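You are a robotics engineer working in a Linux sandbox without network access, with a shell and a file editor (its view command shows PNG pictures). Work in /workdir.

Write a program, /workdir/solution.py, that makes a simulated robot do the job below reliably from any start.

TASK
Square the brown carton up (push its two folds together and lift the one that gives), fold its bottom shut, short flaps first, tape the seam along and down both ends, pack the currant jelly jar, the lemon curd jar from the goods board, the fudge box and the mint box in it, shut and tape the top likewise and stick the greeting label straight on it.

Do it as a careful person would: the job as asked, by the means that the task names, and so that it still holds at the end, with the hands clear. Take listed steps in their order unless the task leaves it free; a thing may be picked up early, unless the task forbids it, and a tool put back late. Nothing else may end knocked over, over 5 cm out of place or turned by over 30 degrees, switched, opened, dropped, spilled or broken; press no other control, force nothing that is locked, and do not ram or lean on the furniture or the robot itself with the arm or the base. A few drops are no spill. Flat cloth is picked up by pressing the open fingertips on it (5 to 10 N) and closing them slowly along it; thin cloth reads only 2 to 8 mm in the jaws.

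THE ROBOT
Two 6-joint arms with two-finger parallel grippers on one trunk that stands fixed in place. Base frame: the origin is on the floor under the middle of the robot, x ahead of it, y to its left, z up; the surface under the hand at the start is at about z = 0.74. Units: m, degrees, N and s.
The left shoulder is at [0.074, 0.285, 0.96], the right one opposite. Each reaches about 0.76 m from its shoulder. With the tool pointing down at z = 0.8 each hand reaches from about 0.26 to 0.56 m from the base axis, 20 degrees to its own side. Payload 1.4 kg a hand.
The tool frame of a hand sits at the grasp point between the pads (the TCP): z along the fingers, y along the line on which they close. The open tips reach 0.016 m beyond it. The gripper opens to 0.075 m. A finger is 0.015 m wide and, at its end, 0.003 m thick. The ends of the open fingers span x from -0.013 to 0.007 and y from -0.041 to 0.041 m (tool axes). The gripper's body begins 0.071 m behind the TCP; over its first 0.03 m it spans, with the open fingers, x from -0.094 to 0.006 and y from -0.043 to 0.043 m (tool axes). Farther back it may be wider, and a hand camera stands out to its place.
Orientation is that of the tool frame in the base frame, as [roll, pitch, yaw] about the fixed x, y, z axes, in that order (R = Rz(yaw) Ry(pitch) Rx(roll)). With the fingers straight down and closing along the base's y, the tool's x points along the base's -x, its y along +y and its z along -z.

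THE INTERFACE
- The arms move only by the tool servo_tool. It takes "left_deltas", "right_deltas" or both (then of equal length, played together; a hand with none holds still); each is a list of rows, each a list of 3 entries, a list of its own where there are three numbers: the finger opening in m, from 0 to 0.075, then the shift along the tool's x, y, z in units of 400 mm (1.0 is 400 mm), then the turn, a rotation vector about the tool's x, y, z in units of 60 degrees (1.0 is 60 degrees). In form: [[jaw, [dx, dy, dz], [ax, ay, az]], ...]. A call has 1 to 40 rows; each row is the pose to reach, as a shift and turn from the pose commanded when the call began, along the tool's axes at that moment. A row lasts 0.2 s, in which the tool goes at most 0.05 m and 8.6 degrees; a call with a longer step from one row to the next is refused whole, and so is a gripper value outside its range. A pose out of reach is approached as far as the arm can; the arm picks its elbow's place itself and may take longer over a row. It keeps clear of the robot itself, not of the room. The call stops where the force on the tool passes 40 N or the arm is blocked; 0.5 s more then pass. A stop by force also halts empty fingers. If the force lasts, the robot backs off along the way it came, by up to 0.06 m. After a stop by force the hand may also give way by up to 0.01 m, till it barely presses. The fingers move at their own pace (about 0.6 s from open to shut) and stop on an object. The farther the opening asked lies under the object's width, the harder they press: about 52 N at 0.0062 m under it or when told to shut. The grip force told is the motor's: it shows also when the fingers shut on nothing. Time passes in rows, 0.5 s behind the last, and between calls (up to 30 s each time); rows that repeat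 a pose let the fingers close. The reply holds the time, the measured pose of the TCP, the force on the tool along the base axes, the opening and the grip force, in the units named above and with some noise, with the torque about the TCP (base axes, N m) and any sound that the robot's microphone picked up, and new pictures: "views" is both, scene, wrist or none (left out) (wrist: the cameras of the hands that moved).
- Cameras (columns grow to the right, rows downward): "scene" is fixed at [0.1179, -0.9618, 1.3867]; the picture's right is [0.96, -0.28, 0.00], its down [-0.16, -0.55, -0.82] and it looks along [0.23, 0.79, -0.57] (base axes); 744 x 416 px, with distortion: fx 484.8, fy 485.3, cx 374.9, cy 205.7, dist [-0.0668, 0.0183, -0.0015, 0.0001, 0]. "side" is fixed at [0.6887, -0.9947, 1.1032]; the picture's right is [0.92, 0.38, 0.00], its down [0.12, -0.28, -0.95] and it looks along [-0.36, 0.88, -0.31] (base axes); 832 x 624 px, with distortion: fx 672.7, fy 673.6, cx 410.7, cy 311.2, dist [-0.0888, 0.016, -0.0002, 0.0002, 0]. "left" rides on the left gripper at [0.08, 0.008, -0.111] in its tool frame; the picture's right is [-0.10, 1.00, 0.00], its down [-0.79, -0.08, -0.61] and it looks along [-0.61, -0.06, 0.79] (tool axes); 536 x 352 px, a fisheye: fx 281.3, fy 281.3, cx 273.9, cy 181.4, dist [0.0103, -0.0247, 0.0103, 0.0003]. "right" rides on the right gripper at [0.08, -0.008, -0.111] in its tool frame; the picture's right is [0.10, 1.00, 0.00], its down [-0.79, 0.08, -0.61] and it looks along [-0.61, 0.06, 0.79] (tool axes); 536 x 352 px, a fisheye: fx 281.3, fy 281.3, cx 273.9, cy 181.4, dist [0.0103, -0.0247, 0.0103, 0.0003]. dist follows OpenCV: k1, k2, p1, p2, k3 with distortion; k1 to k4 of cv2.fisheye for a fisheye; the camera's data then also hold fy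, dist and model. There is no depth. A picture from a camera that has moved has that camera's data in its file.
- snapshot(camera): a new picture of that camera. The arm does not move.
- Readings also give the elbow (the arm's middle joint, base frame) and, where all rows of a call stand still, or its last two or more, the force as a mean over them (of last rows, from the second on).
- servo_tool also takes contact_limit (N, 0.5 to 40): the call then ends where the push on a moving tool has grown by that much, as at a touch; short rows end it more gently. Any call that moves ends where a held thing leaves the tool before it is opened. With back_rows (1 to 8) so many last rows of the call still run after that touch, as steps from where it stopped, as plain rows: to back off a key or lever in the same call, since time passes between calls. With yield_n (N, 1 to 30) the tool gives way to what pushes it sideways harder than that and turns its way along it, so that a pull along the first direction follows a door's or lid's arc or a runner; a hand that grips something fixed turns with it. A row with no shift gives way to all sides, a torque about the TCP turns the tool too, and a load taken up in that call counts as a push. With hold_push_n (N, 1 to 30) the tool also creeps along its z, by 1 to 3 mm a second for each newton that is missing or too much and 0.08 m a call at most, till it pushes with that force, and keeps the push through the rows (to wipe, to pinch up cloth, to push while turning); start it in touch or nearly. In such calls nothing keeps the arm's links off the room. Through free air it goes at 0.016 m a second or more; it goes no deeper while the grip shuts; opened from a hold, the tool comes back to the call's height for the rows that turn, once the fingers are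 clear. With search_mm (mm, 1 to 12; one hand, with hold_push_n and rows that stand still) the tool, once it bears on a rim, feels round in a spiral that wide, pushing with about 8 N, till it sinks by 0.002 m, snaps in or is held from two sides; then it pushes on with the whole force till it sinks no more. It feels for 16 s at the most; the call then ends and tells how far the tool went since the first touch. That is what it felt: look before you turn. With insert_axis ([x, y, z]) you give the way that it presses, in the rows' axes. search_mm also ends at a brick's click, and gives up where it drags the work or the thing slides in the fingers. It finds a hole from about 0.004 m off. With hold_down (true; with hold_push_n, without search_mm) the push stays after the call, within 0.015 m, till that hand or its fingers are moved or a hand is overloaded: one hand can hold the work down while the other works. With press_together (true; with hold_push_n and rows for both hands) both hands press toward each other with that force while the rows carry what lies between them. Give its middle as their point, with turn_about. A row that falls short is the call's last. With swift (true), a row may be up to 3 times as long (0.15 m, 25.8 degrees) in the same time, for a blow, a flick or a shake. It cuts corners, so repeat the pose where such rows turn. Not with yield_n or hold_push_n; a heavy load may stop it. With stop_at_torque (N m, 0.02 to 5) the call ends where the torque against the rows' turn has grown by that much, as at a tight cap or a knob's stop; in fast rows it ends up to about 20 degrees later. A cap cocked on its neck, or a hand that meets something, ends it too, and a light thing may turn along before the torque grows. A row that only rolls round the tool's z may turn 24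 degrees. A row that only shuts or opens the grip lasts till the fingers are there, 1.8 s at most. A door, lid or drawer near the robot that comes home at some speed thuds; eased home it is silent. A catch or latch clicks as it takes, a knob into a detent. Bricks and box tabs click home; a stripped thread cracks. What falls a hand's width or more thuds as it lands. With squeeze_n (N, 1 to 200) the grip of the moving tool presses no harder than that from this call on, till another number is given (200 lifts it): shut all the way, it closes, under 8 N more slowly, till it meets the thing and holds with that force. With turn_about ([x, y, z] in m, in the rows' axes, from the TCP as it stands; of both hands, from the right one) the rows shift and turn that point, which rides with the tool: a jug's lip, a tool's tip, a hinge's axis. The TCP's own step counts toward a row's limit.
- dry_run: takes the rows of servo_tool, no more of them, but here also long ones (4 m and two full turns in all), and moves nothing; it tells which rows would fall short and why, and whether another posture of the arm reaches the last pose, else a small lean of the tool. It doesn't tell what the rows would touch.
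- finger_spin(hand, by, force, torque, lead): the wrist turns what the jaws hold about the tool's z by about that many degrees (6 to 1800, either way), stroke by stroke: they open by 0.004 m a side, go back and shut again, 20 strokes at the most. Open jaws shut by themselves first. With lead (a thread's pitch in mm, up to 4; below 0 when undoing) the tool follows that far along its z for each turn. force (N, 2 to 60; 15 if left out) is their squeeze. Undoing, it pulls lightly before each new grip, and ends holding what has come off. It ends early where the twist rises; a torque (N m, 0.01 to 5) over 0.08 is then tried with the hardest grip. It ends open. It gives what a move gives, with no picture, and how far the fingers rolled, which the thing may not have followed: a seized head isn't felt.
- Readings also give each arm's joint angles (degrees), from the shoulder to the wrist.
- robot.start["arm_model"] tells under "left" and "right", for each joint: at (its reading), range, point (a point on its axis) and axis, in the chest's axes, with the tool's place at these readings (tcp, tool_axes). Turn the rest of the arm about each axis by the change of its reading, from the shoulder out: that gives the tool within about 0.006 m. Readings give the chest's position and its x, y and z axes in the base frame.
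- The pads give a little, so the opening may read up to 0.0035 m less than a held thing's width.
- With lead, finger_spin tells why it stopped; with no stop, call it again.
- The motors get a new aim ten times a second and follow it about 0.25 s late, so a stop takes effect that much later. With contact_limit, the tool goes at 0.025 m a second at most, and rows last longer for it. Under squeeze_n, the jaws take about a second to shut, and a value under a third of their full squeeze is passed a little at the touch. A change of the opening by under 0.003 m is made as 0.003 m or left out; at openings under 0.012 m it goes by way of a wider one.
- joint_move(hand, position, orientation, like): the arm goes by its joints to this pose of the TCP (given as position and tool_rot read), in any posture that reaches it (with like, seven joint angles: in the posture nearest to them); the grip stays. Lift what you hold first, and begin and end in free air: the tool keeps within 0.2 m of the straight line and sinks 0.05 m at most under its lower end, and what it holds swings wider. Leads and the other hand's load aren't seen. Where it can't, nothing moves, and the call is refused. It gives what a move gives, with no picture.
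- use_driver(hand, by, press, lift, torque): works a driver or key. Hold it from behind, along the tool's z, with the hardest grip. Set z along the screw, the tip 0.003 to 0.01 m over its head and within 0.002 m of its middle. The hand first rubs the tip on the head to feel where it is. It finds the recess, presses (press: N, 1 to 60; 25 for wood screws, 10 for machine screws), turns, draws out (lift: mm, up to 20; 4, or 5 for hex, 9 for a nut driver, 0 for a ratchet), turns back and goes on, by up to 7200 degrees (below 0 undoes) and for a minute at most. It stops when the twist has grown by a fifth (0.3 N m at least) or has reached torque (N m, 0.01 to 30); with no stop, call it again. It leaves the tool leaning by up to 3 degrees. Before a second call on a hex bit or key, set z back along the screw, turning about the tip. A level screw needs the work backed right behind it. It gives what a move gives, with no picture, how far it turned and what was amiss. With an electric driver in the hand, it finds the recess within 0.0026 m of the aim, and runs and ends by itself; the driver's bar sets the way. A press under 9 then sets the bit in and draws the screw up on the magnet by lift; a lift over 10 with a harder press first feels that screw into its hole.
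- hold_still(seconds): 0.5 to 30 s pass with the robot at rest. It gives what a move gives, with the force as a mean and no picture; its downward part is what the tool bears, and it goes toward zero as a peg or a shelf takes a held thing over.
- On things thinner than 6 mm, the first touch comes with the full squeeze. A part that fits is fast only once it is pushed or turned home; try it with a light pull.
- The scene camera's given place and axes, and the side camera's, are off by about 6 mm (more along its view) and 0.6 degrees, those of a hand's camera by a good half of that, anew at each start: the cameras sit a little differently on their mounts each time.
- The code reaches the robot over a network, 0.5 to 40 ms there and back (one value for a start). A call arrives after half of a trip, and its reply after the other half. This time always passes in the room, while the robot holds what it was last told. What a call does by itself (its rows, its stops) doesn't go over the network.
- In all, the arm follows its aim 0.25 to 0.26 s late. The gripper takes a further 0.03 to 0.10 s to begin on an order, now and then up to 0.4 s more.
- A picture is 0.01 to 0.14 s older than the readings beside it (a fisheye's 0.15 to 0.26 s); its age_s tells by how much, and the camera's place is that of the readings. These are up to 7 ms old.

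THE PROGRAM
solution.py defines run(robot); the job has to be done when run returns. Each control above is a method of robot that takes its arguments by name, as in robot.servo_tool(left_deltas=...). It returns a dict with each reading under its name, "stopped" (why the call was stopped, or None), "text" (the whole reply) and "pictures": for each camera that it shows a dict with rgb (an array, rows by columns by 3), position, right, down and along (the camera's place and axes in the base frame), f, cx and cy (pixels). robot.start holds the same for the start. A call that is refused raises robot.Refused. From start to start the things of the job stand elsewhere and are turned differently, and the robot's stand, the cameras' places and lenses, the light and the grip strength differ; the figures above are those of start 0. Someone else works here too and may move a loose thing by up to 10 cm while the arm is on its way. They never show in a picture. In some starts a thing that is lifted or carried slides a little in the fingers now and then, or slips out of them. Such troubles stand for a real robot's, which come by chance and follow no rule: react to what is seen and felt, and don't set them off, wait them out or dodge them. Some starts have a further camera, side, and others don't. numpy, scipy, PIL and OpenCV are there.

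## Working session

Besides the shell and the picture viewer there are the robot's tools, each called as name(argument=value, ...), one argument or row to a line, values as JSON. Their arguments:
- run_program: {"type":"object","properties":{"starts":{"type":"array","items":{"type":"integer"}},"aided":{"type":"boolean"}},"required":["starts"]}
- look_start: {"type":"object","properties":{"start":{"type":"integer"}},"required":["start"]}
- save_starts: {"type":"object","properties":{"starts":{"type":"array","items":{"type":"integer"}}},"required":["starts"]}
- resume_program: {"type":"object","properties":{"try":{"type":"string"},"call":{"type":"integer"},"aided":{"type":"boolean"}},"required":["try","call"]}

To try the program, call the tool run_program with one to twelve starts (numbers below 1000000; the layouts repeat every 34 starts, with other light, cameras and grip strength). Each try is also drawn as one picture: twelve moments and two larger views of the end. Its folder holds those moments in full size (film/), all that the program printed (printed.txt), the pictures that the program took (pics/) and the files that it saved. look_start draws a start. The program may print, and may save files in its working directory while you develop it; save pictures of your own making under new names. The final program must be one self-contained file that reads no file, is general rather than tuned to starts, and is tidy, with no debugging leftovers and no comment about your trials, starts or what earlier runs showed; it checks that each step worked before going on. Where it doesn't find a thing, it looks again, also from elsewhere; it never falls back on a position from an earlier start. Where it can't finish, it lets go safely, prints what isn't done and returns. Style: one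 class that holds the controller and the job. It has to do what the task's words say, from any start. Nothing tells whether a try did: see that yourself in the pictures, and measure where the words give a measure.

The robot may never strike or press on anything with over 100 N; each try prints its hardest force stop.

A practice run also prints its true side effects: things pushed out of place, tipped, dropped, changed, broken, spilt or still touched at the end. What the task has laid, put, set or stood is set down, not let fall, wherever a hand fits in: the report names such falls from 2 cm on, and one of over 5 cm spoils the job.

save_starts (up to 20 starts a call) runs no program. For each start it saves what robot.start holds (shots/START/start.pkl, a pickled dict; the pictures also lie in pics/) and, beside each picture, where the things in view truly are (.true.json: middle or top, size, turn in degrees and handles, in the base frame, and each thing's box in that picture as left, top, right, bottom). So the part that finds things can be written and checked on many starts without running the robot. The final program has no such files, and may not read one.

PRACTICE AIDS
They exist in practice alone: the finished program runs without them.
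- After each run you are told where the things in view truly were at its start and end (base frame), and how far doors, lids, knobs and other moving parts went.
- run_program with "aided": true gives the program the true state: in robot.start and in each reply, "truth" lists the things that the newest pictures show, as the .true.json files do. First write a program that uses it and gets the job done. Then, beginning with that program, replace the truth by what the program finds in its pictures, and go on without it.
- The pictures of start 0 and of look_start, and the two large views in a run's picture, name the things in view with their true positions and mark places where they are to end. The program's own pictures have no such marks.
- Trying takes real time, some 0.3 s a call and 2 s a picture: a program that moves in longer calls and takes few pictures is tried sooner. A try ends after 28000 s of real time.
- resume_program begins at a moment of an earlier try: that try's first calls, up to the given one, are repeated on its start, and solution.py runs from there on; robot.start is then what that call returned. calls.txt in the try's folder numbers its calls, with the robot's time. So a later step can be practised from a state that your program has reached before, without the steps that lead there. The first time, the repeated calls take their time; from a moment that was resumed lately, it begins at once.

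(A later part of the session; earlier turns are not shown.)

View /workdir/tmp/m1.png

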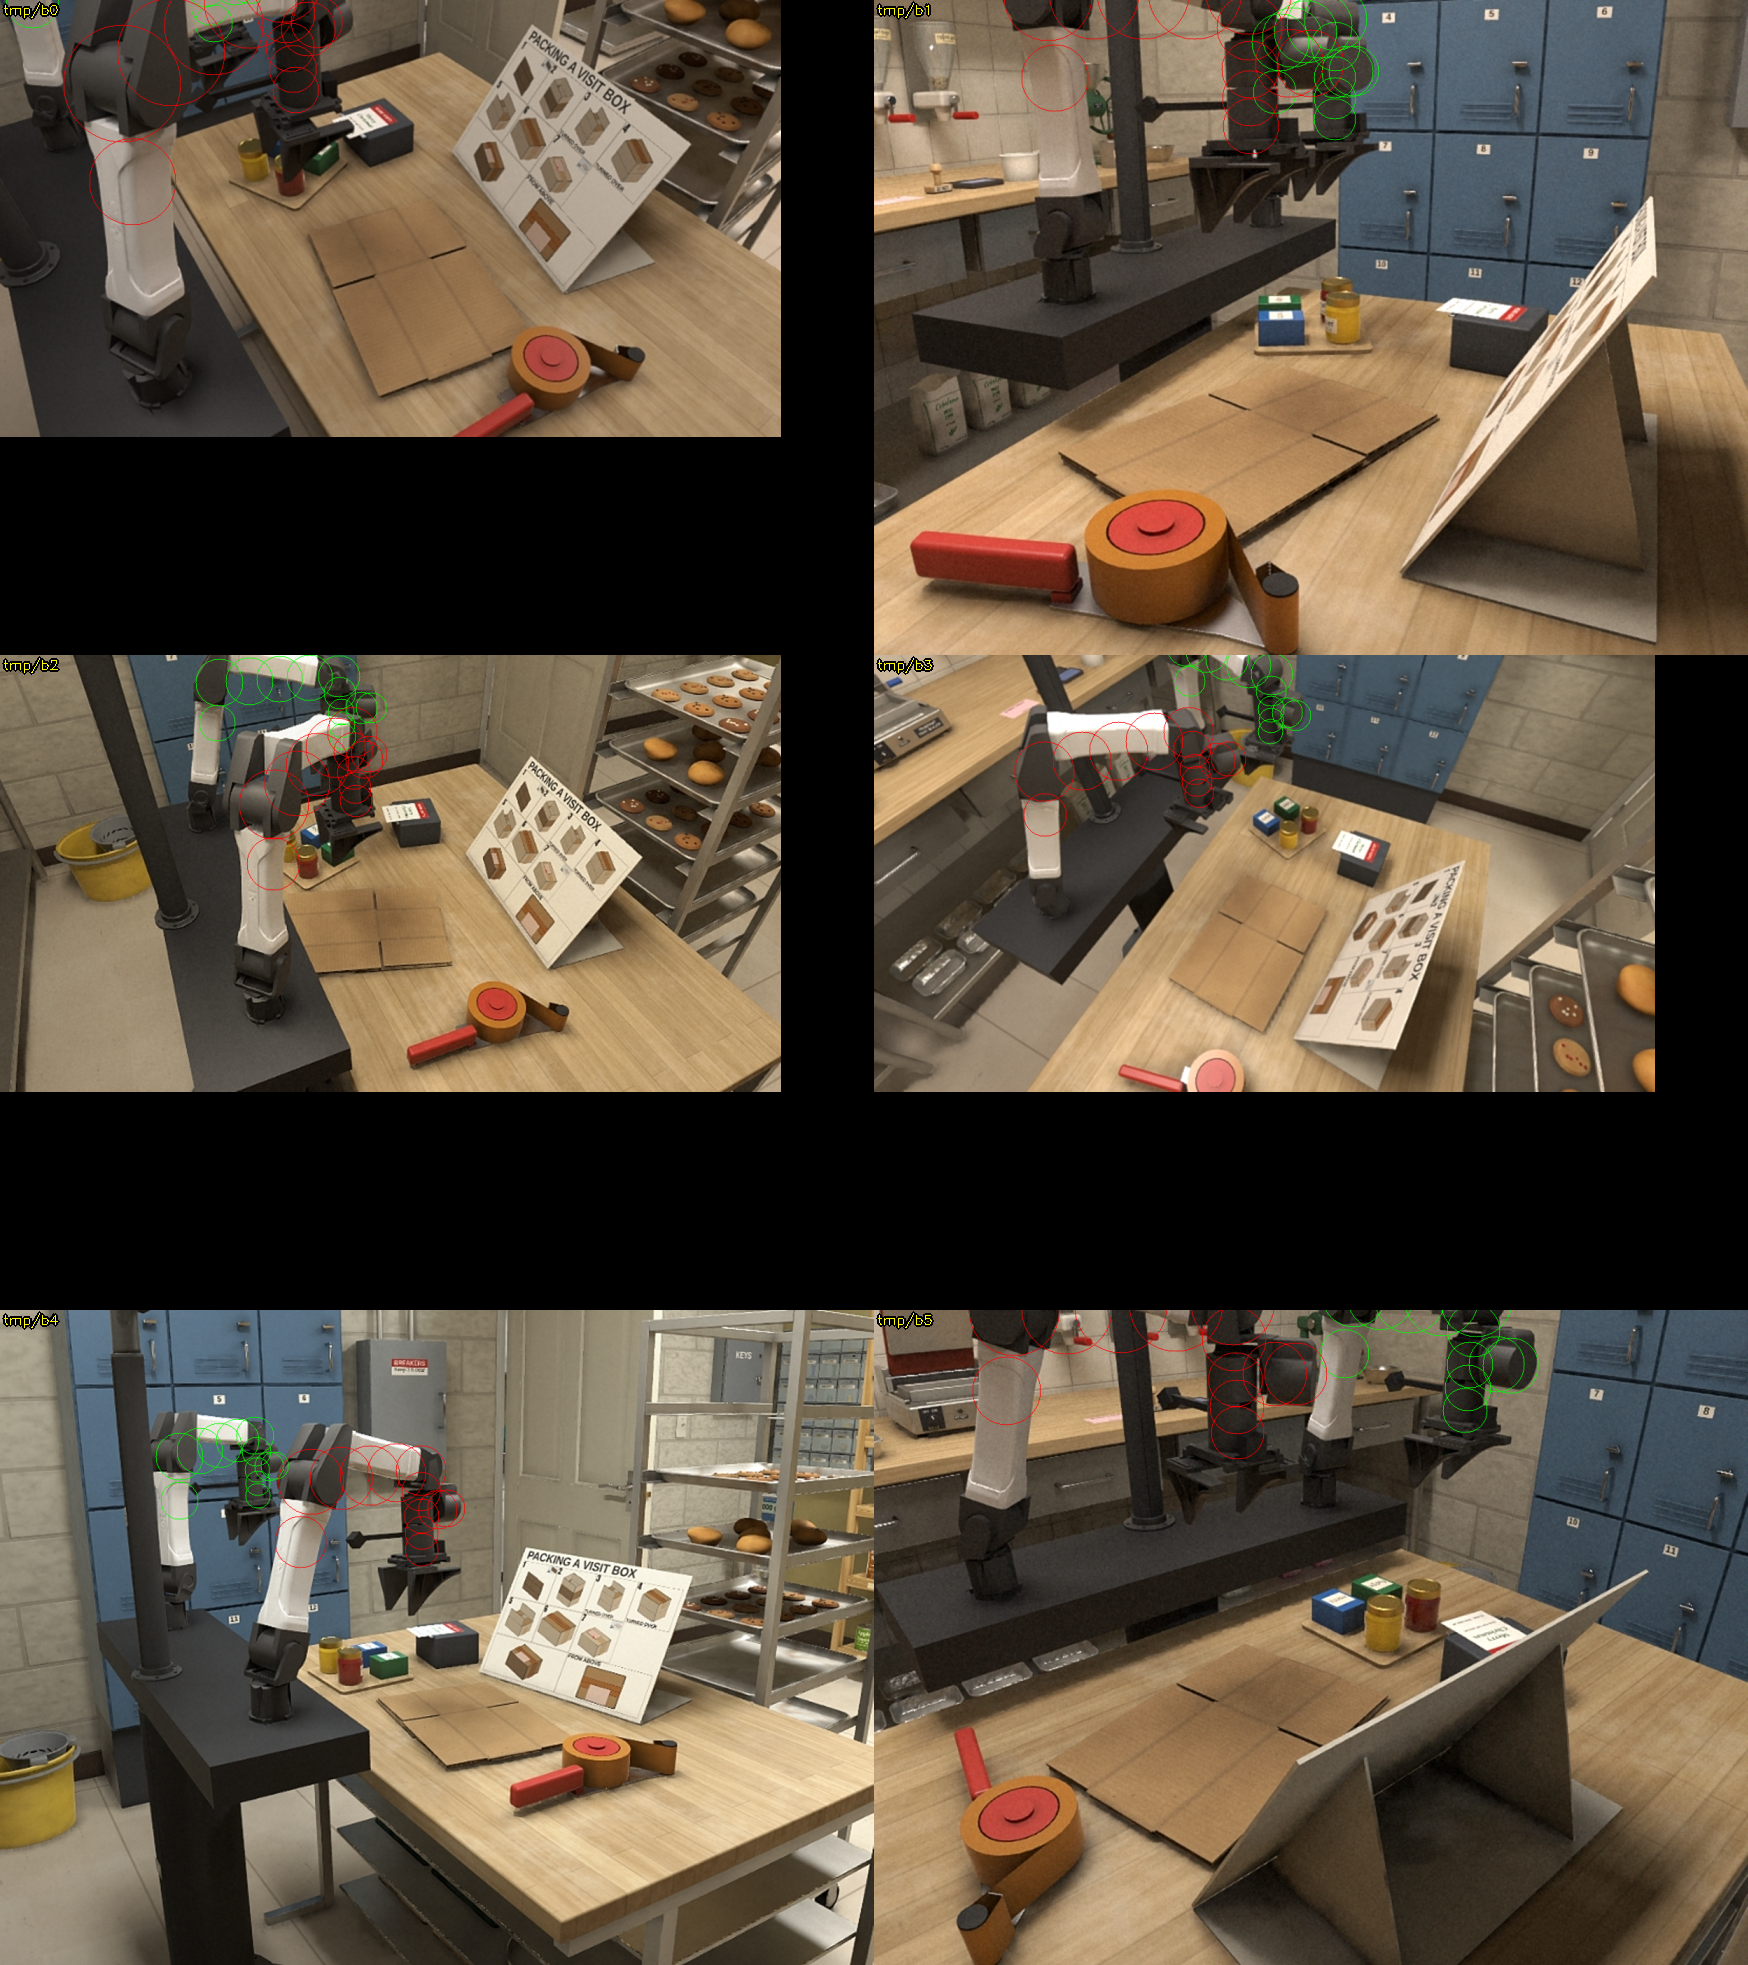

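```bash
cd /workdir; wc -l src/*.py; cat src/00_head.py src/10_kin.py src/20_move.py
```

```text
   246 src/00_head.py
   218 src/10_kin.py
   188 src/20_move.py
    92 src/30_cam.py
   159 src/40_cal.py
   146 src/50_fit.py
   135 src/55_scene.py
   102 src/60_see.py
   148 src/70_square.py
   137 src/72_carry.py
   146 src/74_fold.py
   201 src/76_tape.py
    82 src/78_turn.py
    98 src/80_pack.py
    71 src/82_label.py
    79 src/90_run.py
     3 src/99_tail.py
  2251 total
"""Erect, tape, pack, seal and label a carton with a two-armed robot.

All planning is done in true base coordinates. The joint readings carry constant offsets, which are
measured from overlapping pictures at the outset and are taken out of every reading and command.
"""
import itertools
import re
from types import SimpleNamespace

import cv2
import numpy as np
from scipy import sparse
from scipy.linalg import block_diag
from scipy.optimize import least_squares
from scipy.spatial.transform import Rotation

HANDS = ("left", "right")
SIDE = {"left": -1.0, "right": 1.0}
MATE = {"left": "right", "right": "left"}
TABLE = 0.74
EX, EY, UP = np.eye(3)
DOWN = np.diag([-1.0, 1.0, -1.0])

# The arm: link lengths (m), the forearm's crook, the TCP seen from the wrist's centre, joint ranges.
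UPPER_ARM, FOREARM, WRIST, CROOK = 0.264, 0.2522, 0.074, np.radians(13.76)
SHOULDER_OUT, SHOULDER_Z = 0.02, 0.96
WRIST_TO_TCP = np.array([0.044, 0.0, 0.1662])
JOINT_RANGE = np.radians([[-148, 173], [-88, 118], [2, 175], [-88, 88], [2, 178], [-118, 118]])
WORKING_RANGE = np.radians([[-110, 120], [-88, 118], [30, 175], [-88, 88], [12, 168], [-118, 118]])
JOINT_STIFFNESS = np.array([80.0, 80.0, 80.0, 10.0, 10.0, 10.0])
JOINT_FLEX = np.radians([0.0, 0.04, 0.04, 0.45, 0.9, 0.0])
JOINT_PLAY = np.radians([0.13, 0.04, 0.02, 0.02, 0.04, 0.03])
JOINT_LAG = np.radians([0.17, 0.45, 0.43, 0.33, 0.3, 0.3])
GREATEST_LEAD = np.array([0.082, np.radians(13.3)])
TIP, FINGERTIPS = 0.015, 14
ARM_DOUBT = np.r_[np.radians([1.5, 0.6, 0.6, 3, 3, 4]), [0.01] * 3, [0.015] * 3, [0.003, 0.003, 0.006], [0.005] * 3]
VIEW_DOUBT = np.array([0.0007] * 3 + [0.002] * 3)
OPEN = 0.075

REST = {"left": (-25, 5, 100, 55, 90, 0), "right": (-35, 5, 100, 55, 90, 0)}

# Postures (degrees) high over the table whose pictures overlap and tell the joints' offsets apart.
SURVEY = {
    "left": [(46, 22, 110, 69, 131, 6), (32, 29, 80, 73, 113, -91), (31, 22, 94, 48, 81, -92),
             (40, 10, 133, -16, 111, -95), (26, -20, 97, 74, 123, -64), (-33, 22, 116, 76, 45, -11),
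             (21, 31, 87, 71, 85, 96), (37, -22, 110, 66, 57, 71), (13, 5, 138, -10, 71, 94)],
    "right": [(-35, 13, 128, 6, 47, 68), (-11, 33, 94, 68, 46, 89), (-15, 33, 82, 70, 101, 87),
              (-21, 25, 107, 76, 50, -22), (58, -32, 107, 76, 89, 91), (-19, -24, 103, 73, 120, -70),
              (-2, 12, 134, -11, 133, -76), (21, 7, 126, 12, 131, -91), (16, 33, 75, 70, 115, -84)],
}


class Unfinished(Exception):
    """A step did not work and cannot be mended."""


def unit(v):
    v = np.asarray(v, float)
    return v / np.linalg.norm(v, axis=-1, keepdims=True)


def rotation(vector):
    return Rotation.from_rotvec(np.asarray(vector, float)).as_matrix()


def rotvec(matrix):
    return Rotation.from_matrix(matrix).as_rotvec()


def spin(axis, degrees):
    """Rotation about coordinate axis 0, 1 or 2; degrees may be an array."""
    a = np.radians(degrees)
    out = np.zeros(np.shape(a) + (3, 3))
    i, j = (axis + 1) % 3, (axis + 2) % 3
    out[..., axis, axis] = 1
    out[..., i, i] = out[..., j, j] = np.cos(a)
    out[..., j, i] = np.sin(a)
    out[..., i, j] = -np.sin(a)
    return out


def pose(position=(0, 0, 0), matrix=np.eye(3)):
    position, matrix = np.asarray(position, float), np.asarray(matrix, float)
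    out = np.zeros(np.broadcast_shapes(position.shape[:-1], matrix.shape[:-2]) + (4, 4))
    out[..., :3, :3], out[..., :3, 3], out[..., 3, 3] = matrix, position, 1
    return out


def inverse(frame):
    return np.linalg.inv(frame)


def place(frame, points):
    """Points given in a frame, or in each of several frames, in the parent frame."""
    points = np.asarray(points, float)
    shift = frame[..., :3, 3] if points.ndim == 1 else frame[..., None, :3, 3]
    return points @ np.swapaxes(frame[..., :3, :3], -1, -2) + shift


def shifted(frame, by):
    out = np.array(frame)
    out[..., :3, 3] += by
    return out


def backed(tool, by):
    """Tool poses drawn back along their fingers."""
    return shifted(tool, -by * tool[..., :3, 2])


def blend(a, b, t):
    turn = rotation(rotvec(b[:3, :3] @ a[:3, :3].T) * t)
    return pose(a[:3, 3] + (b[:3, 3] - a[:3, 3]) * t, turn @ a[:3, :3])


def aim(z, x):
    """Tool axes with the fingers along z and the flat side as near to x as that allows."""
    z = unit(z)
    y = unit(np.cross(z, x))
    return np.stack([np.cross(y, z), y, np.broadcast_to(z, y.shape)], -1)


def attitude(yaw=0.0, pitch=0.0, roll=0.0, lean=0.0):
    """Tool axes: fingers down, pitched toward the heading yaw, leaned sideways, rolled about themselves."""
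    return spin(2, yaw) @ spin(1, -np.asarray(pitch)) @ spin(0, lean) @ DOWN @ spin(2, roll)


def tip_at(point, axes):
    """Tool pose that has the fingertips at a point."""
    return pose(np.asarray(point, float) - TIP * axes[..., 2], axes)


def heading(v):
    return np.degrees(np.arctan2(v[1], v[0]))


def wrap(degrees, period=360.0):
    return (degrees + period / 2) % period - period / 2


def options(*values):
    """All combinations of some values, one array for each."""
    return np.array(np.meshgrid(*values, indexing="ij"), float).reshape(len(values), -1)


def lattice(*values):
    return options(*values).T


def block(frame, size, rounding=0.0, seamless=()):
    """A box about a frame, its upright edges rounded; at its seamless ends (1, -1 along z) no edge shows."""
    return SimpleNamespace(frame=frame, half=np.asarray(size, float) / 2, rounding=rounding, seamless=seamless)


def brick(centre, size):
    return block(pose(centre), size)


def disc(centre, diameter, height):
    return block(pose(centre), [diameter, diameter, height], diameter / 2)


STANCES = attitude(*options(np.arange(-180, 180, 15), np.arange(5, 66, 10), np.arange(-180, 180, 30)))

# A colour has a hue where its tones, less those of the table's wood, give over 1 with these weights.
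HUES = {"red": (3.3, 0, 0), "yellow": (0, -2.5, 0), "green": (-2.5, -1.5, 0), "blue": (-0.8, 1.6, 0),
        "white": (0, 1.5, 3)}
JAR = [disc([0, 0, 0.035], 0.0515, 0.0705), disc([0, 0, 0.071], 0.044, 0.002)]
BOX = [brick([0, 0, 0.021], [0.05, 0.07, 0.042]), brick([0, 0, 0.0418], [0.042, 0.034, 0.0006])]
BOARD = 0.008
ROLLER, ROLLER_RADIUS = np.array([0.1055, -0.06, 0.029]), 0.013
GUN_BALLS = np.array([(0.028 * np.cos(a), 0.028 * np.sin(a), 0.029, 0.03) for a in np.radians(np.arange(0, 360, 60))]
                     + [(0.065, -0.035, 0.029, 0.03), (0.1055, -0.06, 0.042, 0.015), (0.1055, -0.06, 0.016, 0.015)]
                     + [(x, -0.025, 0.029, 0.02) for x in (-0.12, -0.15, -0.175)])

# Each thing's parts about the middle of its foot, points of a telling hue, and the turn that leaves it alike.
SHAPES = {
    "tape gun": ([disc([0, 0, 0.029], 0.108, 0.048), disc([0, 0, 0.029], 0.074, 0.051),
                  disc(ROLLER, 0.026, 0.052), brick([-0.124, -0.025, 0.029], [0.127, 0.021, 0.031])],
                 [("red", (0.022, 0, 0.055)), ("red", (-0.022, 0, 0.055)), ("red", (-0.125, -0.025, 0.04))], 360),
    "label": ([brick([0, 0, 0.0745], [0.114, 0.076, 0.001])],
              [("red", (0.047, 0.031, 0.075)), ("white", (0.028, 0, 0.075)), ("white", (-0.032, 0, 0.075))], 180),
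    "fudge box": (BOX, [("green", (0, 0.026, 0.04)), ("green", (0, -0.026, 0.04))], 180),
    "mint box": (BOX, [("blue", (0, 0.026, 0.04)), ("blue", (0, -0.026, 0.04))], 180),
    "currant jelly jar": (JAR, [("red", (0, 0, 0.02))], 0),
    "lemon curd jar": (JAR, [("yellow", (0, 0, 0.025))], 0),
    "goods board": ([brick([0, 0, BOARD / 2], [0.18, 0.18, BOARD])], [], 90),
}
GOODS = ("currant jelly jar", "lemon curd jar", "fudge box", "mint box")

# The hand just fits into the carton, upright and with its camera outside. For each of the goods: the hand's place in the
# carton's frame, its camera's heading, its lean, and how far off the middle it holds the thing.
SLOTS = dict(zip(GOODS, [(-0.071, 0.001, 177, 0, 0), (-0.01, 0.041, 107, 0, 0),
                         (0.076, -0.027, 0, -17, 0.015), (0.068, 0.023, 0, 14, 0.006)]))

# The carton's frame: x along the seam toward the right wall, y toward the front wall, z toward the top.
LENGTH, WIDTH, HEIGHT, CARD, FLAP = 0.21, 0.15, 0.101, 0.0035, 0.076
HINGE = {"left": 0.047, "right": 0.047, "front": 0.0515, "back": 0.0515}
OPPOSITE = {"left": "right", "right": "left", "front": "back", "back": "front"}
ENDS = {"bottom": -1, "top": 1}
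FLAT, SPRUNG, RELAXED, SHUT = 88.0, 15.0, 7.0, 0.0528
GRIPPED, SETTING_TIME = 55, 15
SURE = 0.45
HOLDING = 8.5
SEAM_END, FIRST_LEAN, LAST_LEAN = 0.097, 15, 50

# Where, with either end up, and at what heading of the seam both arms reach the carton best and keep apart.
WORK_PLACE, WORK_HEADING = {"bottom": (0.44, -0.14), "top": (0.45, -0.195)}, 130


class CartonPacker:
    """The controller and the job."""

    def __init__(self, robot):
        self.robot = robot
        self.reply = robot.start
        self.base = {h: np.array([0.06, -0.3 * SIDE[h], 0.0]) for h in HANDS}
        self.offset = {h: np.zeros(6) for h in HANDS}
        self.stand = {h: np.eye(4) for h in HANDS}
        self.load = {h: None for h in HANDS}
        self.sense = {h: np.zeros(6) for h in HANDS}
        self.push = {h: np.zeros(3) for h in HANDS}
        self.bearing = {h: TIP * UP for h in HANDS}
        self.sent = {h: self.read_pose(h) for h in HANDS}
        self.goal = {h: self.joints(h) for h in HANDS}
        self.trim = {h: np.zeros(6) for h in HANDS}
        self.jaw = {h: OPEN for h in HANDS}
        self.sounds = []
        self.mount = {}
        self.fixed = {}
        self.wood = {}
        self.at = {}
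        self.packed = ()
        self.tacked = ()
        self.taped = ()
        self.gun_home = None
        self.shear = FLAT
        self.bends = {key: 0.0 for key in itertools.product(ENDS, HINGE)}
        self.obstacles = {
            "table": block(pose([0.6, 0, TABLE - 0.1]), [0.9, 2.0, 0.2]),
            "plate": block(pose([0.04, 0, 0.851]), [0.264, 1.0, 0.076]),
            "left shoulder": block(pose(self.base["left"] + 0.92 * UP), [0.15, 0.15, 0.16], 0.075),
            "right shoulder": block(pose(self.base["right"] + 0.92 * UP), [0.15, 0.15, 0.16], 0.075),
            "mast": block(pose([0.0, 0, 1.3]), [0.07, 0.07, 0.9], 0.035),
        }

    # ------------------------------------------------------------------ kinematics

    def chain(self, hand, q):
        """Tool pose, joint places and joint axes for joint angles of any leading shape."""
        q = np.asarray(q, float)
        side, d = SIDE[hand], np.degrees(q)
        turn = spin(2, side * d[..., 0])
        out, across = turn[..., 0], turn[..., 1]

        def link(length, angle):
            return length * (np.sin(angle)[..., None] * out + np.cos(angle)[..., None] * UP)

        shoulder = self.base[hand] + SHOULDER_OUT * out + SHOULDER_Z * UP
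        elbow = shoulder + link(UPPER_ARM, q[..., 1])
        wrist = elbow + link(FOREARM, q[..., 1] + q[..., 2] - CROOK)
        centre = wrist + link(WRIST, q[..., 1:4].sum(-1))
        pitched = turn @ spin(1, d[..., 1:4].sum(-1) - 180)
        axes = pitched @ spin(0, side * (90 - d[..., 4])) @ DOWN @ spin(2, side * d[..., 5])
        places = np.stack([shoulder - SHOULDER_OUT * out, shoulder, elbow, wrist, centre, centre], -2)
        turns = np.stack([side * turn[..., 2], across, across, across, -side * pitched[..., 0], side * axes[..., 2]], -2)
        stand = self.stand[hand]
        return stand @ pose(centre + axes @ WRIST_TO_TCP, axes), place(stand, places), turns @ stand[:3, :3].T

    def forward(self, hand, q):
        return self.chain(hand, q)[0]

    def solve(self, hand, tool):
        """Joint angles for tool poses, and how far (degrees) they stay inside their ranges."""
        tool = inverse(self.stand[hand]) @ tool
        side, axes = SIDE[hand], tool[..., :3, :3]
        centre = tool[..., :3, 3] - axes @ WRIST_TO_TCP - self.base[hand]
        azimuth = np.arctan2(centre[..., 1], centre[..., 0])
        local = np.swapaxes(spin(2, np.degrees(azimuth)), -1, -2) @ axes
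        q5 = np.arccos(np.clip(side * local[..., 1, 2], -1, 1))
        pitch = np.arctan2(local[..., 0, 2], local[..., 2, 2]) % (2 * np.pi)
        r = np.hypot(centre[..., 0], centre[..., 1]) - SHOULDER_OUT - WRIST * np.sin(pitch)
        z = centre[..., 2] - SHOULDER_Z - WRIST * np.cos(pitch)
        cosine = (r * r + z * z - UPPER_ARM ** 2 - FOREARM ** 2) / (2 * UPPER_ARM * FOREARM)
        bend = np.arccos(np.clip(cosine, -1, 1))
        q2 = np.arctan2(r, z) - np.arctan2(FOREARM * np.sin(bend), UPPER_ARM + FOREARM * np.cos(bend))
        rest = spin(1, np.degrees(pitch) - 180) @ spin(0, side * (90 - np.degrees(q5))) @ DOWN
        roll = np.swapaxes(rest, -1, -2) @ local
        q6 = side * np.arctan2(roll[..., 1, 0], roll[..., 0, 0])
        q = np.stack([side * azimuth, q2, bend + CROOK, pitch - q2 - bend - CROOK, q5, q6], -1)
        read = q - self.offset[hand]
        margin = np.degrees(np.minimum(read - WORKING_RANGE[:, 0], WORKING_RANGE[:, 1] - read).min(-1))
        return q, margin - 200 * np.maximum(cosine - 1, 0)

    def jacobian(self, hand, q):
        tool, places, turns = self.chain(hand, q)
        return np.vstack([np.cross(turns, tool[:3, 3] - places).T, turns.T])

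    def read_pose(self, hand):
        turn = Rotation.from_euler("xyz", self.reply[hand + "_tool_rot"], degrees=True)
        return pose(self.reply[hand + "_position"], turn.as_matrix())

    def joints(self, hand):
        """True joint angles now."""
        read = self.solve(hand, self.stand[hand] @ self.read_pose(hand))[0]
        return read + self.offset[hand] + self.give(hand, read)

    def give(self, hand, q):
        """What the joints yield beyond their motors, to weight and to play."""
        tool, places, turns = self.chain(hand, q)
        weights = [(1.2, (places[1] + places[2]) / 2, 1), (1.0, (places[2] + places[3]) / 2, 2),
                   (0.6, places[4], 3), (0.8, place(tool, [-0.03, 0, -0.1]), 5)]
        torque = sum(-9.81 * mass * np.cross(turns, centre - places)[:, 2] * (np.arange(6) <= last)
                     for mass, centre, last in weights)
        return JOINT_FLEX * (torque - self.burden(hand, q)) - JOINT_PLAY * self.sense[hand]

    def burden(self, hand, q):
        """Joint torques that bear the hand's load and make its push."""
        tool, places, turns = self.chain(hand, q)
        forces = [(self.push[hand], self.bearing[hand])]
        if self.load[hand] is not None:
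            forces.append((9.81 * self.load[hand].mass * UP, self.load[hand].centre))
        return sum(np.cross(turns, place(tool, point) - places) @ force for force, point in forces)
< truncated lines 343-401 >
...""Least distance of an arm's balls from the other arm, as it stands or at given joint angles."""
        theirs, sizes = self.arm_balls(MATE[hand], self.goal[MATE[hand]] if other is True else other, skip=FINGERTIPS)
        big, large = radii > 0.009, sizes > 0.009
        gaps = np.linalg.norm(centres[..., big, None, :] - theirs[..., None, large, :], axis=-1)
        return (gaps - radii[big, None] - sizes[large]).min((-1, -2)) - 0.01

    def fitting(self, tools, solids, jaw, skip=0):
        """Least distance of the gripper alone from some solids."""
        balls = self.hand_balls(jaw)[skip:]
        centres = place(tools, balls[:, :3])
        return np.min([(self.distance(centres, solid) - balls[:, 3]).min(-1) for solid in solids], 0)

    def choose(self, hand, tools, cost=0.0, enough=0.02, **options):
        """Index and worth (m of clearance, roughly) of the best of several pose sequences [option, step]."""
        q, margin = self.solve(hand, tools)
        margin = margin.min(-1)
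        jump = np.degrees(np.abs(np.diff(q, axis=1)).max((1, 2), initial=0))
        ease = np.minimum(margin - 10, 0) * 0.0012 - 0.2 * (margin < 1.5) - (jump > 120)
        cost, enough = np.broadcast_to(cost, ease.shape), np.broadcast_to(enough, ease.shape)
        hope = ease + enough - cost
        order = np.argsort(-hope)
        best, worth = order[0], -np.inf
        for start in range(0, min(len(order), 1200), 30):
            part = order[start:start + 30]
            if hope[part[0]] <= worth:
                break
            total = ease[part] - cost[part] + np.minimum(self.clearance(hand, q[part], **options).min(-1), enough[part])
            if total.max() > worth:
                best, worth = part[np.argmax(total)], total.max()
        return best, worth + cost[best]

    def stance(self, hand, points, axes=STANCES, cost=0.0, enough=0.015, **options):
        """Of several attitudes, the one in which the shut fingertips best reach a row of points, and its worth."""
        tools = np.stack([tip_at(point, axes) for point in points], 1)
        best, worth = self.choose(hand, tools, cost, enough, **{"jaw": 0, "skip": FINGERTIPS, **options})
        return axes[best], worth

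    def route(self, hand, target, **options):
        """Joint-space corners of a clear way from the present goal to the target joints."""
        ends = np.array([self.goal[hand], target])
        gaps, tips = self.clearance(hand, ends, **options), self.forward(hand, ends)[:, :3, 3]
        low = np.minimum(WORKING_RANGE[:, 0] + self.offset[hand] + 0.05, ends.min(0))
        high = np.maximum(WORKING_RANGE[:, 1] + self.offset[hand] - 0.05, ends.max(0))
        rng = np.random.default_rng(0)

        def advance(a, b, room):
            """How far the straight way from a to b is clear; close to either end less room will do."""
            q = np.linspace(a, b, int(np.abs(b - a).max() / 0.04) + 2)
            away = np.linalg.norm(self.forward(hand, q)[:, None, :3, 3] - tips, axis=-1)
            want = np.minimum(room, (gaps - 0.002 + 0.15 * away).min(1))
            blocked = np.flatnonzero(self.clearance(hand, q, **options) < want)
            return b if not len(blocked) else q[max(blocked[0] - 2, 0)]

        def backed_off(q, back, up):
            tool = self.forward(hand, q)
            moved, margin = self.solve(hand, shifted(tool, up * UP - back * tool[:3, 2]))
            return moved if margin > 1 else q

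        def searched(room):
            steps = [(0, 0.04), (0.04, 0), (0.03, 0.08), (0.1, 0), (0.04, 0.15), (0.06, 0.24)]
            trees = [[[q]] + [[q, advance(q, backed_off(q, *step), room)] for step in steps] for q in ends]
            for first, last in sorted(itertools.product(*trees), key=lambda ways: len(ways[0]) + len(ways[1])):
                if advance(first[-1], last[-1], room) is last[-1]:
                    return first + last[::-1]
            for turn in range(400):
                wish = np.clip(ends[0] + (ends[1] - ends[0]) * rng.uniform(0, 1, 6) + rng.normal(0, 0.5, 6), low, high)
                for tree in trees[::1 if turn % 2 else -1]:
                    way = min(tree, key=lambda way: np.linalg.norm((way[-1] - wish) * [3, 3, 2, 1, 1, 0.6]))
                    wish, aimed = advance(way[-1], wish, room), wish
                    tree.append(way + [wish])
                if wish is aimed:
                    return trees[0][-1] + trees[1][-1][-2::-1]
            return None

        for room in (0.025, 0.012):
            corners = searched(room)
            if corners:
                way = [corners.pop(0)]
                while corners:
                    last = max(i for i, q in enumerate(corners) if i == 0 or advance(way[-1], q, room) is q)
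                    way, corners = way + [corners[last]], corners[last + 1:]
                return way
        raise Unfinished(f"the {hand} arm has no clear way")
    # ------------------------------------------------------------------ motion

    def command(self, hand, q):
        """The pose to send so that the soft arm comes to rest at the true joint angles q."""
        lead = self.burden(hand, q) / JOINT_STIFFNESS
        strain = np.linalg.norm((self.jacobian(hand, q) @ lead).reshape(2, 3), axis=1) / GREATEST_LEAD
        q = (q - self.offset[hand] - self.give(hand, q) + self.trim[hand] + JOINT_LAG * self.sense[hand]
             + lead / max(1, *strain))
        q = np.clip(q, JOINT_RANGE[:, 0] + 0.01, JOINT_RANGE[:, 1] - 0.01)
        return inverse(self.stand[hand]) @ self.forward(hand, q)

    def play(self, paths, hold=0, push=None, **options):
        """Run joint paths of equal length, a row for each entry; False if the robot stopped short.

        push gives for each hand the force (N) that it is to exert by the end, or a list of forces along the way.
        """
        rows = {}
        for hand, path in paths.items():
            rows[hand], last = [], self.goal[hand]
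            forces = np.vstack([self.push[hand], (push or {}).get(hand, self.push[hand])])
            for k, q in enumerate(list(path) + [path[-1]] * hold):
                at = (len(forces) - 1) * (k + 1) / len(path)
                self.push[hand] = np.array([np.interp(at, np.arange(len(forces)), part) for part in forces.T])
                self.sense[hand] = np.clip(self.sense[hand] + (q - last) / JOINT_LAG, -1, 1)
                rows[hand].append(self.command(hand, q))
                last = q
        if not self.send(rows, **options):
            return False
        for hand, path in paths.items():
            self.goal[hand] = path[-1]
        return True

    def send(self, rows, last_jaw=None, **options):
        """Run rows of commanded poses; with last_jaw the fingers change their opening only at the end."""
        rows = self.thinned(rows)
        count = len(next(iter(rows.values())))
        size = -(-count // -(-count // 40))
        for first in range(0, count, size):
            deltas = {}
            for hand, poses in rows.items():
                local = inverse(self.sent[hand]) @ np.array(poses[first:first + size])
                deltas[hand + "_deltas"] = []
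                for k, step in enumerate(local, first):
                    if last_jaw is not None and k >= count - 3:
                        self.jaw[hand] = last_jaw
                    turn = np.degrees(rotvec(step[:3, :3]))
                    deltas[hand + "_deltas"].append([float(self.jaw[hand]), (step[:3, 3] / 0.4).tolist(), (turn / 60).tolist()])
            self.reply = self.robot.servo_tool(**deltas, **options)
            for line in re.findall("heard: (.*)", self.reply["text"]):
                self.sounds += re.findall("[a-z]+", line)
            lost = [h for h in HANDS if self.load[h] is not None and self.width(h) < 0.6 * self.load[h].width - 0.0005]
            if lost:
                self.lose(lost[0])
            if self.reply["stopped"] or "out of reach" in self.reply["text"]:
                self.resync(HANDS if self.reply["stopped"] else rows)
                return False
            for hand in rows:
                self.sent[hand] = rows[hand][first:first + size][-1]
        return True

    def lose(self, hand):
        """A thing has slipped out of a hand: it is to be looked for below."""
        load, self.load[hand] = self.load[hand], None
        frame = self.tool(hand) @ load.frame
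        self.resync(HANDS)
        if load.name != "carton":
            frame = pose(np.r_[frame[:2, 3], self.at[load.name][2, 3]], spin(2, heading(frame[:3, 0])))
        self.note(load.name, frame)
        raise Unfinished(f"the {load.name} has slipped out of the {hand} hand")

    def thinned(self, rows):
        """The same rows with more put in wherever a step is longer than the robot takes."""
        out = {hand: [] for hand in rows}
        last = {hand: self.sent[hand] for hand in rows}
        for step in zip(*rows.values()):
            step = dict(zip(rows, step))
            count = max(self.row_count(last[hand], step[hand], 0.245, 42) for hand in rows)
            for hand in rows:
                out[hand] += [blend(last[hand], step[hand], (i + 1) / count) for i in range(count)]
            last = step
        return out

    @staticmethod
    def row_count(a, b, speed, turn_speed):
        shift = np.linalg.norm(b[:3, 3] - a[:3, 3]) / speed
        turn = np.degrees(np.linalg.norm(rotvec(b[:3, :3] @ a[:3, :3].T))) / turn_speed
        return max(1, int(np.ceil(max(shift, turn) / 0.2 - 1e-6)))

    def resync(self, hands):
        """After a stop the robot's aim is unknown: set it anew where the arms have come to rest."""
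        for hand in hands:
            self.push[hand], self.trim[hand], self.sense[hand] = np.zeros(3), np.zeros(6), np.zeros(6)
            self.goal[hand] = self.joints(hand)
            anew = self.sent[hand] = self.command(hand, self.goal[hand])
            angles = Rotation.from_matrix(anew[:3, :3]).as_euler("xyz", degrees=True)
            try:
                self.reply = self.robot.joint_move(hand=hand, position=anew[:3, 3].tolist(), orientation=angles.tolist(),
                                                   like=list(self.reply[hand + "_joint angles"]))
            except self.robot.Refused:
                self.sent[hand] = self.read_pose(hand)

    def line(self, left=None, right=None, speed=0.1, turn_speed=35, **options):
        """Move through tool poses in straight pieces; given both, the hands keep in step."""
        stops = {h: np.reshape(p, (-1, 4, 4)) for h, p in zip(HANDS, (left, right)) if p is not None}
        paths, last = {h: [] for h in stops}, {h: self.aimed(h) for h in stops}
        for step in zip(*stops.values()):
            step = dict(zip(stops, step))
            count = max(self.row_count(last[h], step[h], speed, turn_speed) for h in stops)
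            for h in stops:
                q, margin = self.solve(h, np.array([blend(last[h], step[h], (i + 1) / count) for i in range(count)]))
                if margin.min() < -6:
                    raise Unfinished(f"a place is out of the {h} arm's reach")
                paths[h] += list(q)
            last = step
        return self.play(paths, **options)

    @staticmethod
    def feasible(plan, what):
        if plan.worth < -0.05:
            raise Unfinished(f"the arms cannot {what}")
        return plan

    def sweep(self, corners, speed=0.22, **options):
        """Move one or both arms through joint-space corners."""
        paths = {}
        for hand, points in corners.items():
            q = np.vstack([np.linspace(a, b, 30)[1:] for a, b in zip(points, points[1:])])
            q = np.vstack([points[0], q])
            tools = self.forward(hand, q)
            shift = np.linalg.norm(np.diff(tools[:, :3, 3], axis=0), axis=1) / speed
            turn = np.linalg.norm(rotvec(tools[1:, :3, :3] @ np.swapaxes(tools[:-1, :3, :3], 1, 2)), axis=1) / 0.68
            paths[hand] = (q, np.r_[0, np.cumsum(np.maximum(shift, turn) + 1e-9)])
        count = int(max(clock[-1] for _, clock in paths.values()) / 0.2) + 1
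        return self.play({hand: np.array([np.interp(np.linspace(0, clock[-1], count + 1)[1:], clock, q[:, j])
                                          for j in range(6)]).T for hand, (q, clock) in paths.items()}, **options)

    def go(self, hand, tool, jaw=None, speed=0.22, hold=0, **options):
        """Bring a hand to a pose by a way that keeps clear of all obstacles."""
        target, margin = self.solve(hand, tool)
        if margin < -2:
            raise Unfinished(f"a place is out of the {hand} arm's reach")
        widest = self.jaw[hand] if jaw is None else max(jaw, self.jaw[hand])
        corners = self.route(hand, target, jaw=widest, **options)
        self.trim[hand] = np.zeros(6)
        if not self.sweep({hand: corners}, speed, hold=2 if jaw not in (None, self.jaw[hand]) else hold, last_jaw=jaw):
            raise Unfinished(f"the {hand} arm was stopped on its way")

    def settle(self, *hands, within=0.002, tries=2):
        """Shake the joints' friction out of free hands until they stand where they were asked to."""
        for attempt in range(tries):
            off = [h for h in hands if np.linalg.norm(self.miss(h)) > within]
            if not off:
                return
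            rows = {}
            for hand in off:
                self.trim[hand] += 0.6 * (self.goal[hand] - self.joints(hand)) * (attempt > 0)
                way = np.where(self.sense[hand] < 0, -1, 1)
                self.sense[hand] = np.zeros(6)
                rows[hand] = [self.command(hand, self.goal[hand] - size * way * JOINT_LAG)
                              for size in (2.3, -2.3, 1.8, -1.5, 1.2, -1.0, 0)]
            self.send(rows)

    def lean(self, rows=4, **push):
        """Let standing hands exert forces."""
        return self.play({hand: [self.goal[hand]] * rows for hand in push}, push=push)

    def miss(self, hand):
        """How far the point that bears on the work stands from where it was asked to."""
        return place(self.tool(hand), self.bearing[hand]) - place(self.aimed(hand), self.bearing[hand])

    def grip(self, hand, jaw, rows=4, **options):
        self.jaw[hand] = jaw
        self.play({hand: [self.goal[hand]]}, hold=rows - 1, **options)
        return self.width(hand)

    def rest(self, *hands):
        """Take hands out of the way, high on their own sides."""
        for hand in hands:
            self.go(hand, self.forward(hand, np.radians(REST[hand])))

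    def make_way(self, hand, tools):
        """Send the other arm to rest if it stands near poses that this one is to take."""
        if self.apart(hand, *self.arm_balls(hand, self.solve(hand, tools)[0])).min() < 0.06:
            self.rest(MATE[hand])

    def point(self, hand, local=TIP * UP):
        """Where a point of the tool is now."""
        return place(self.tool(hand), local)
```

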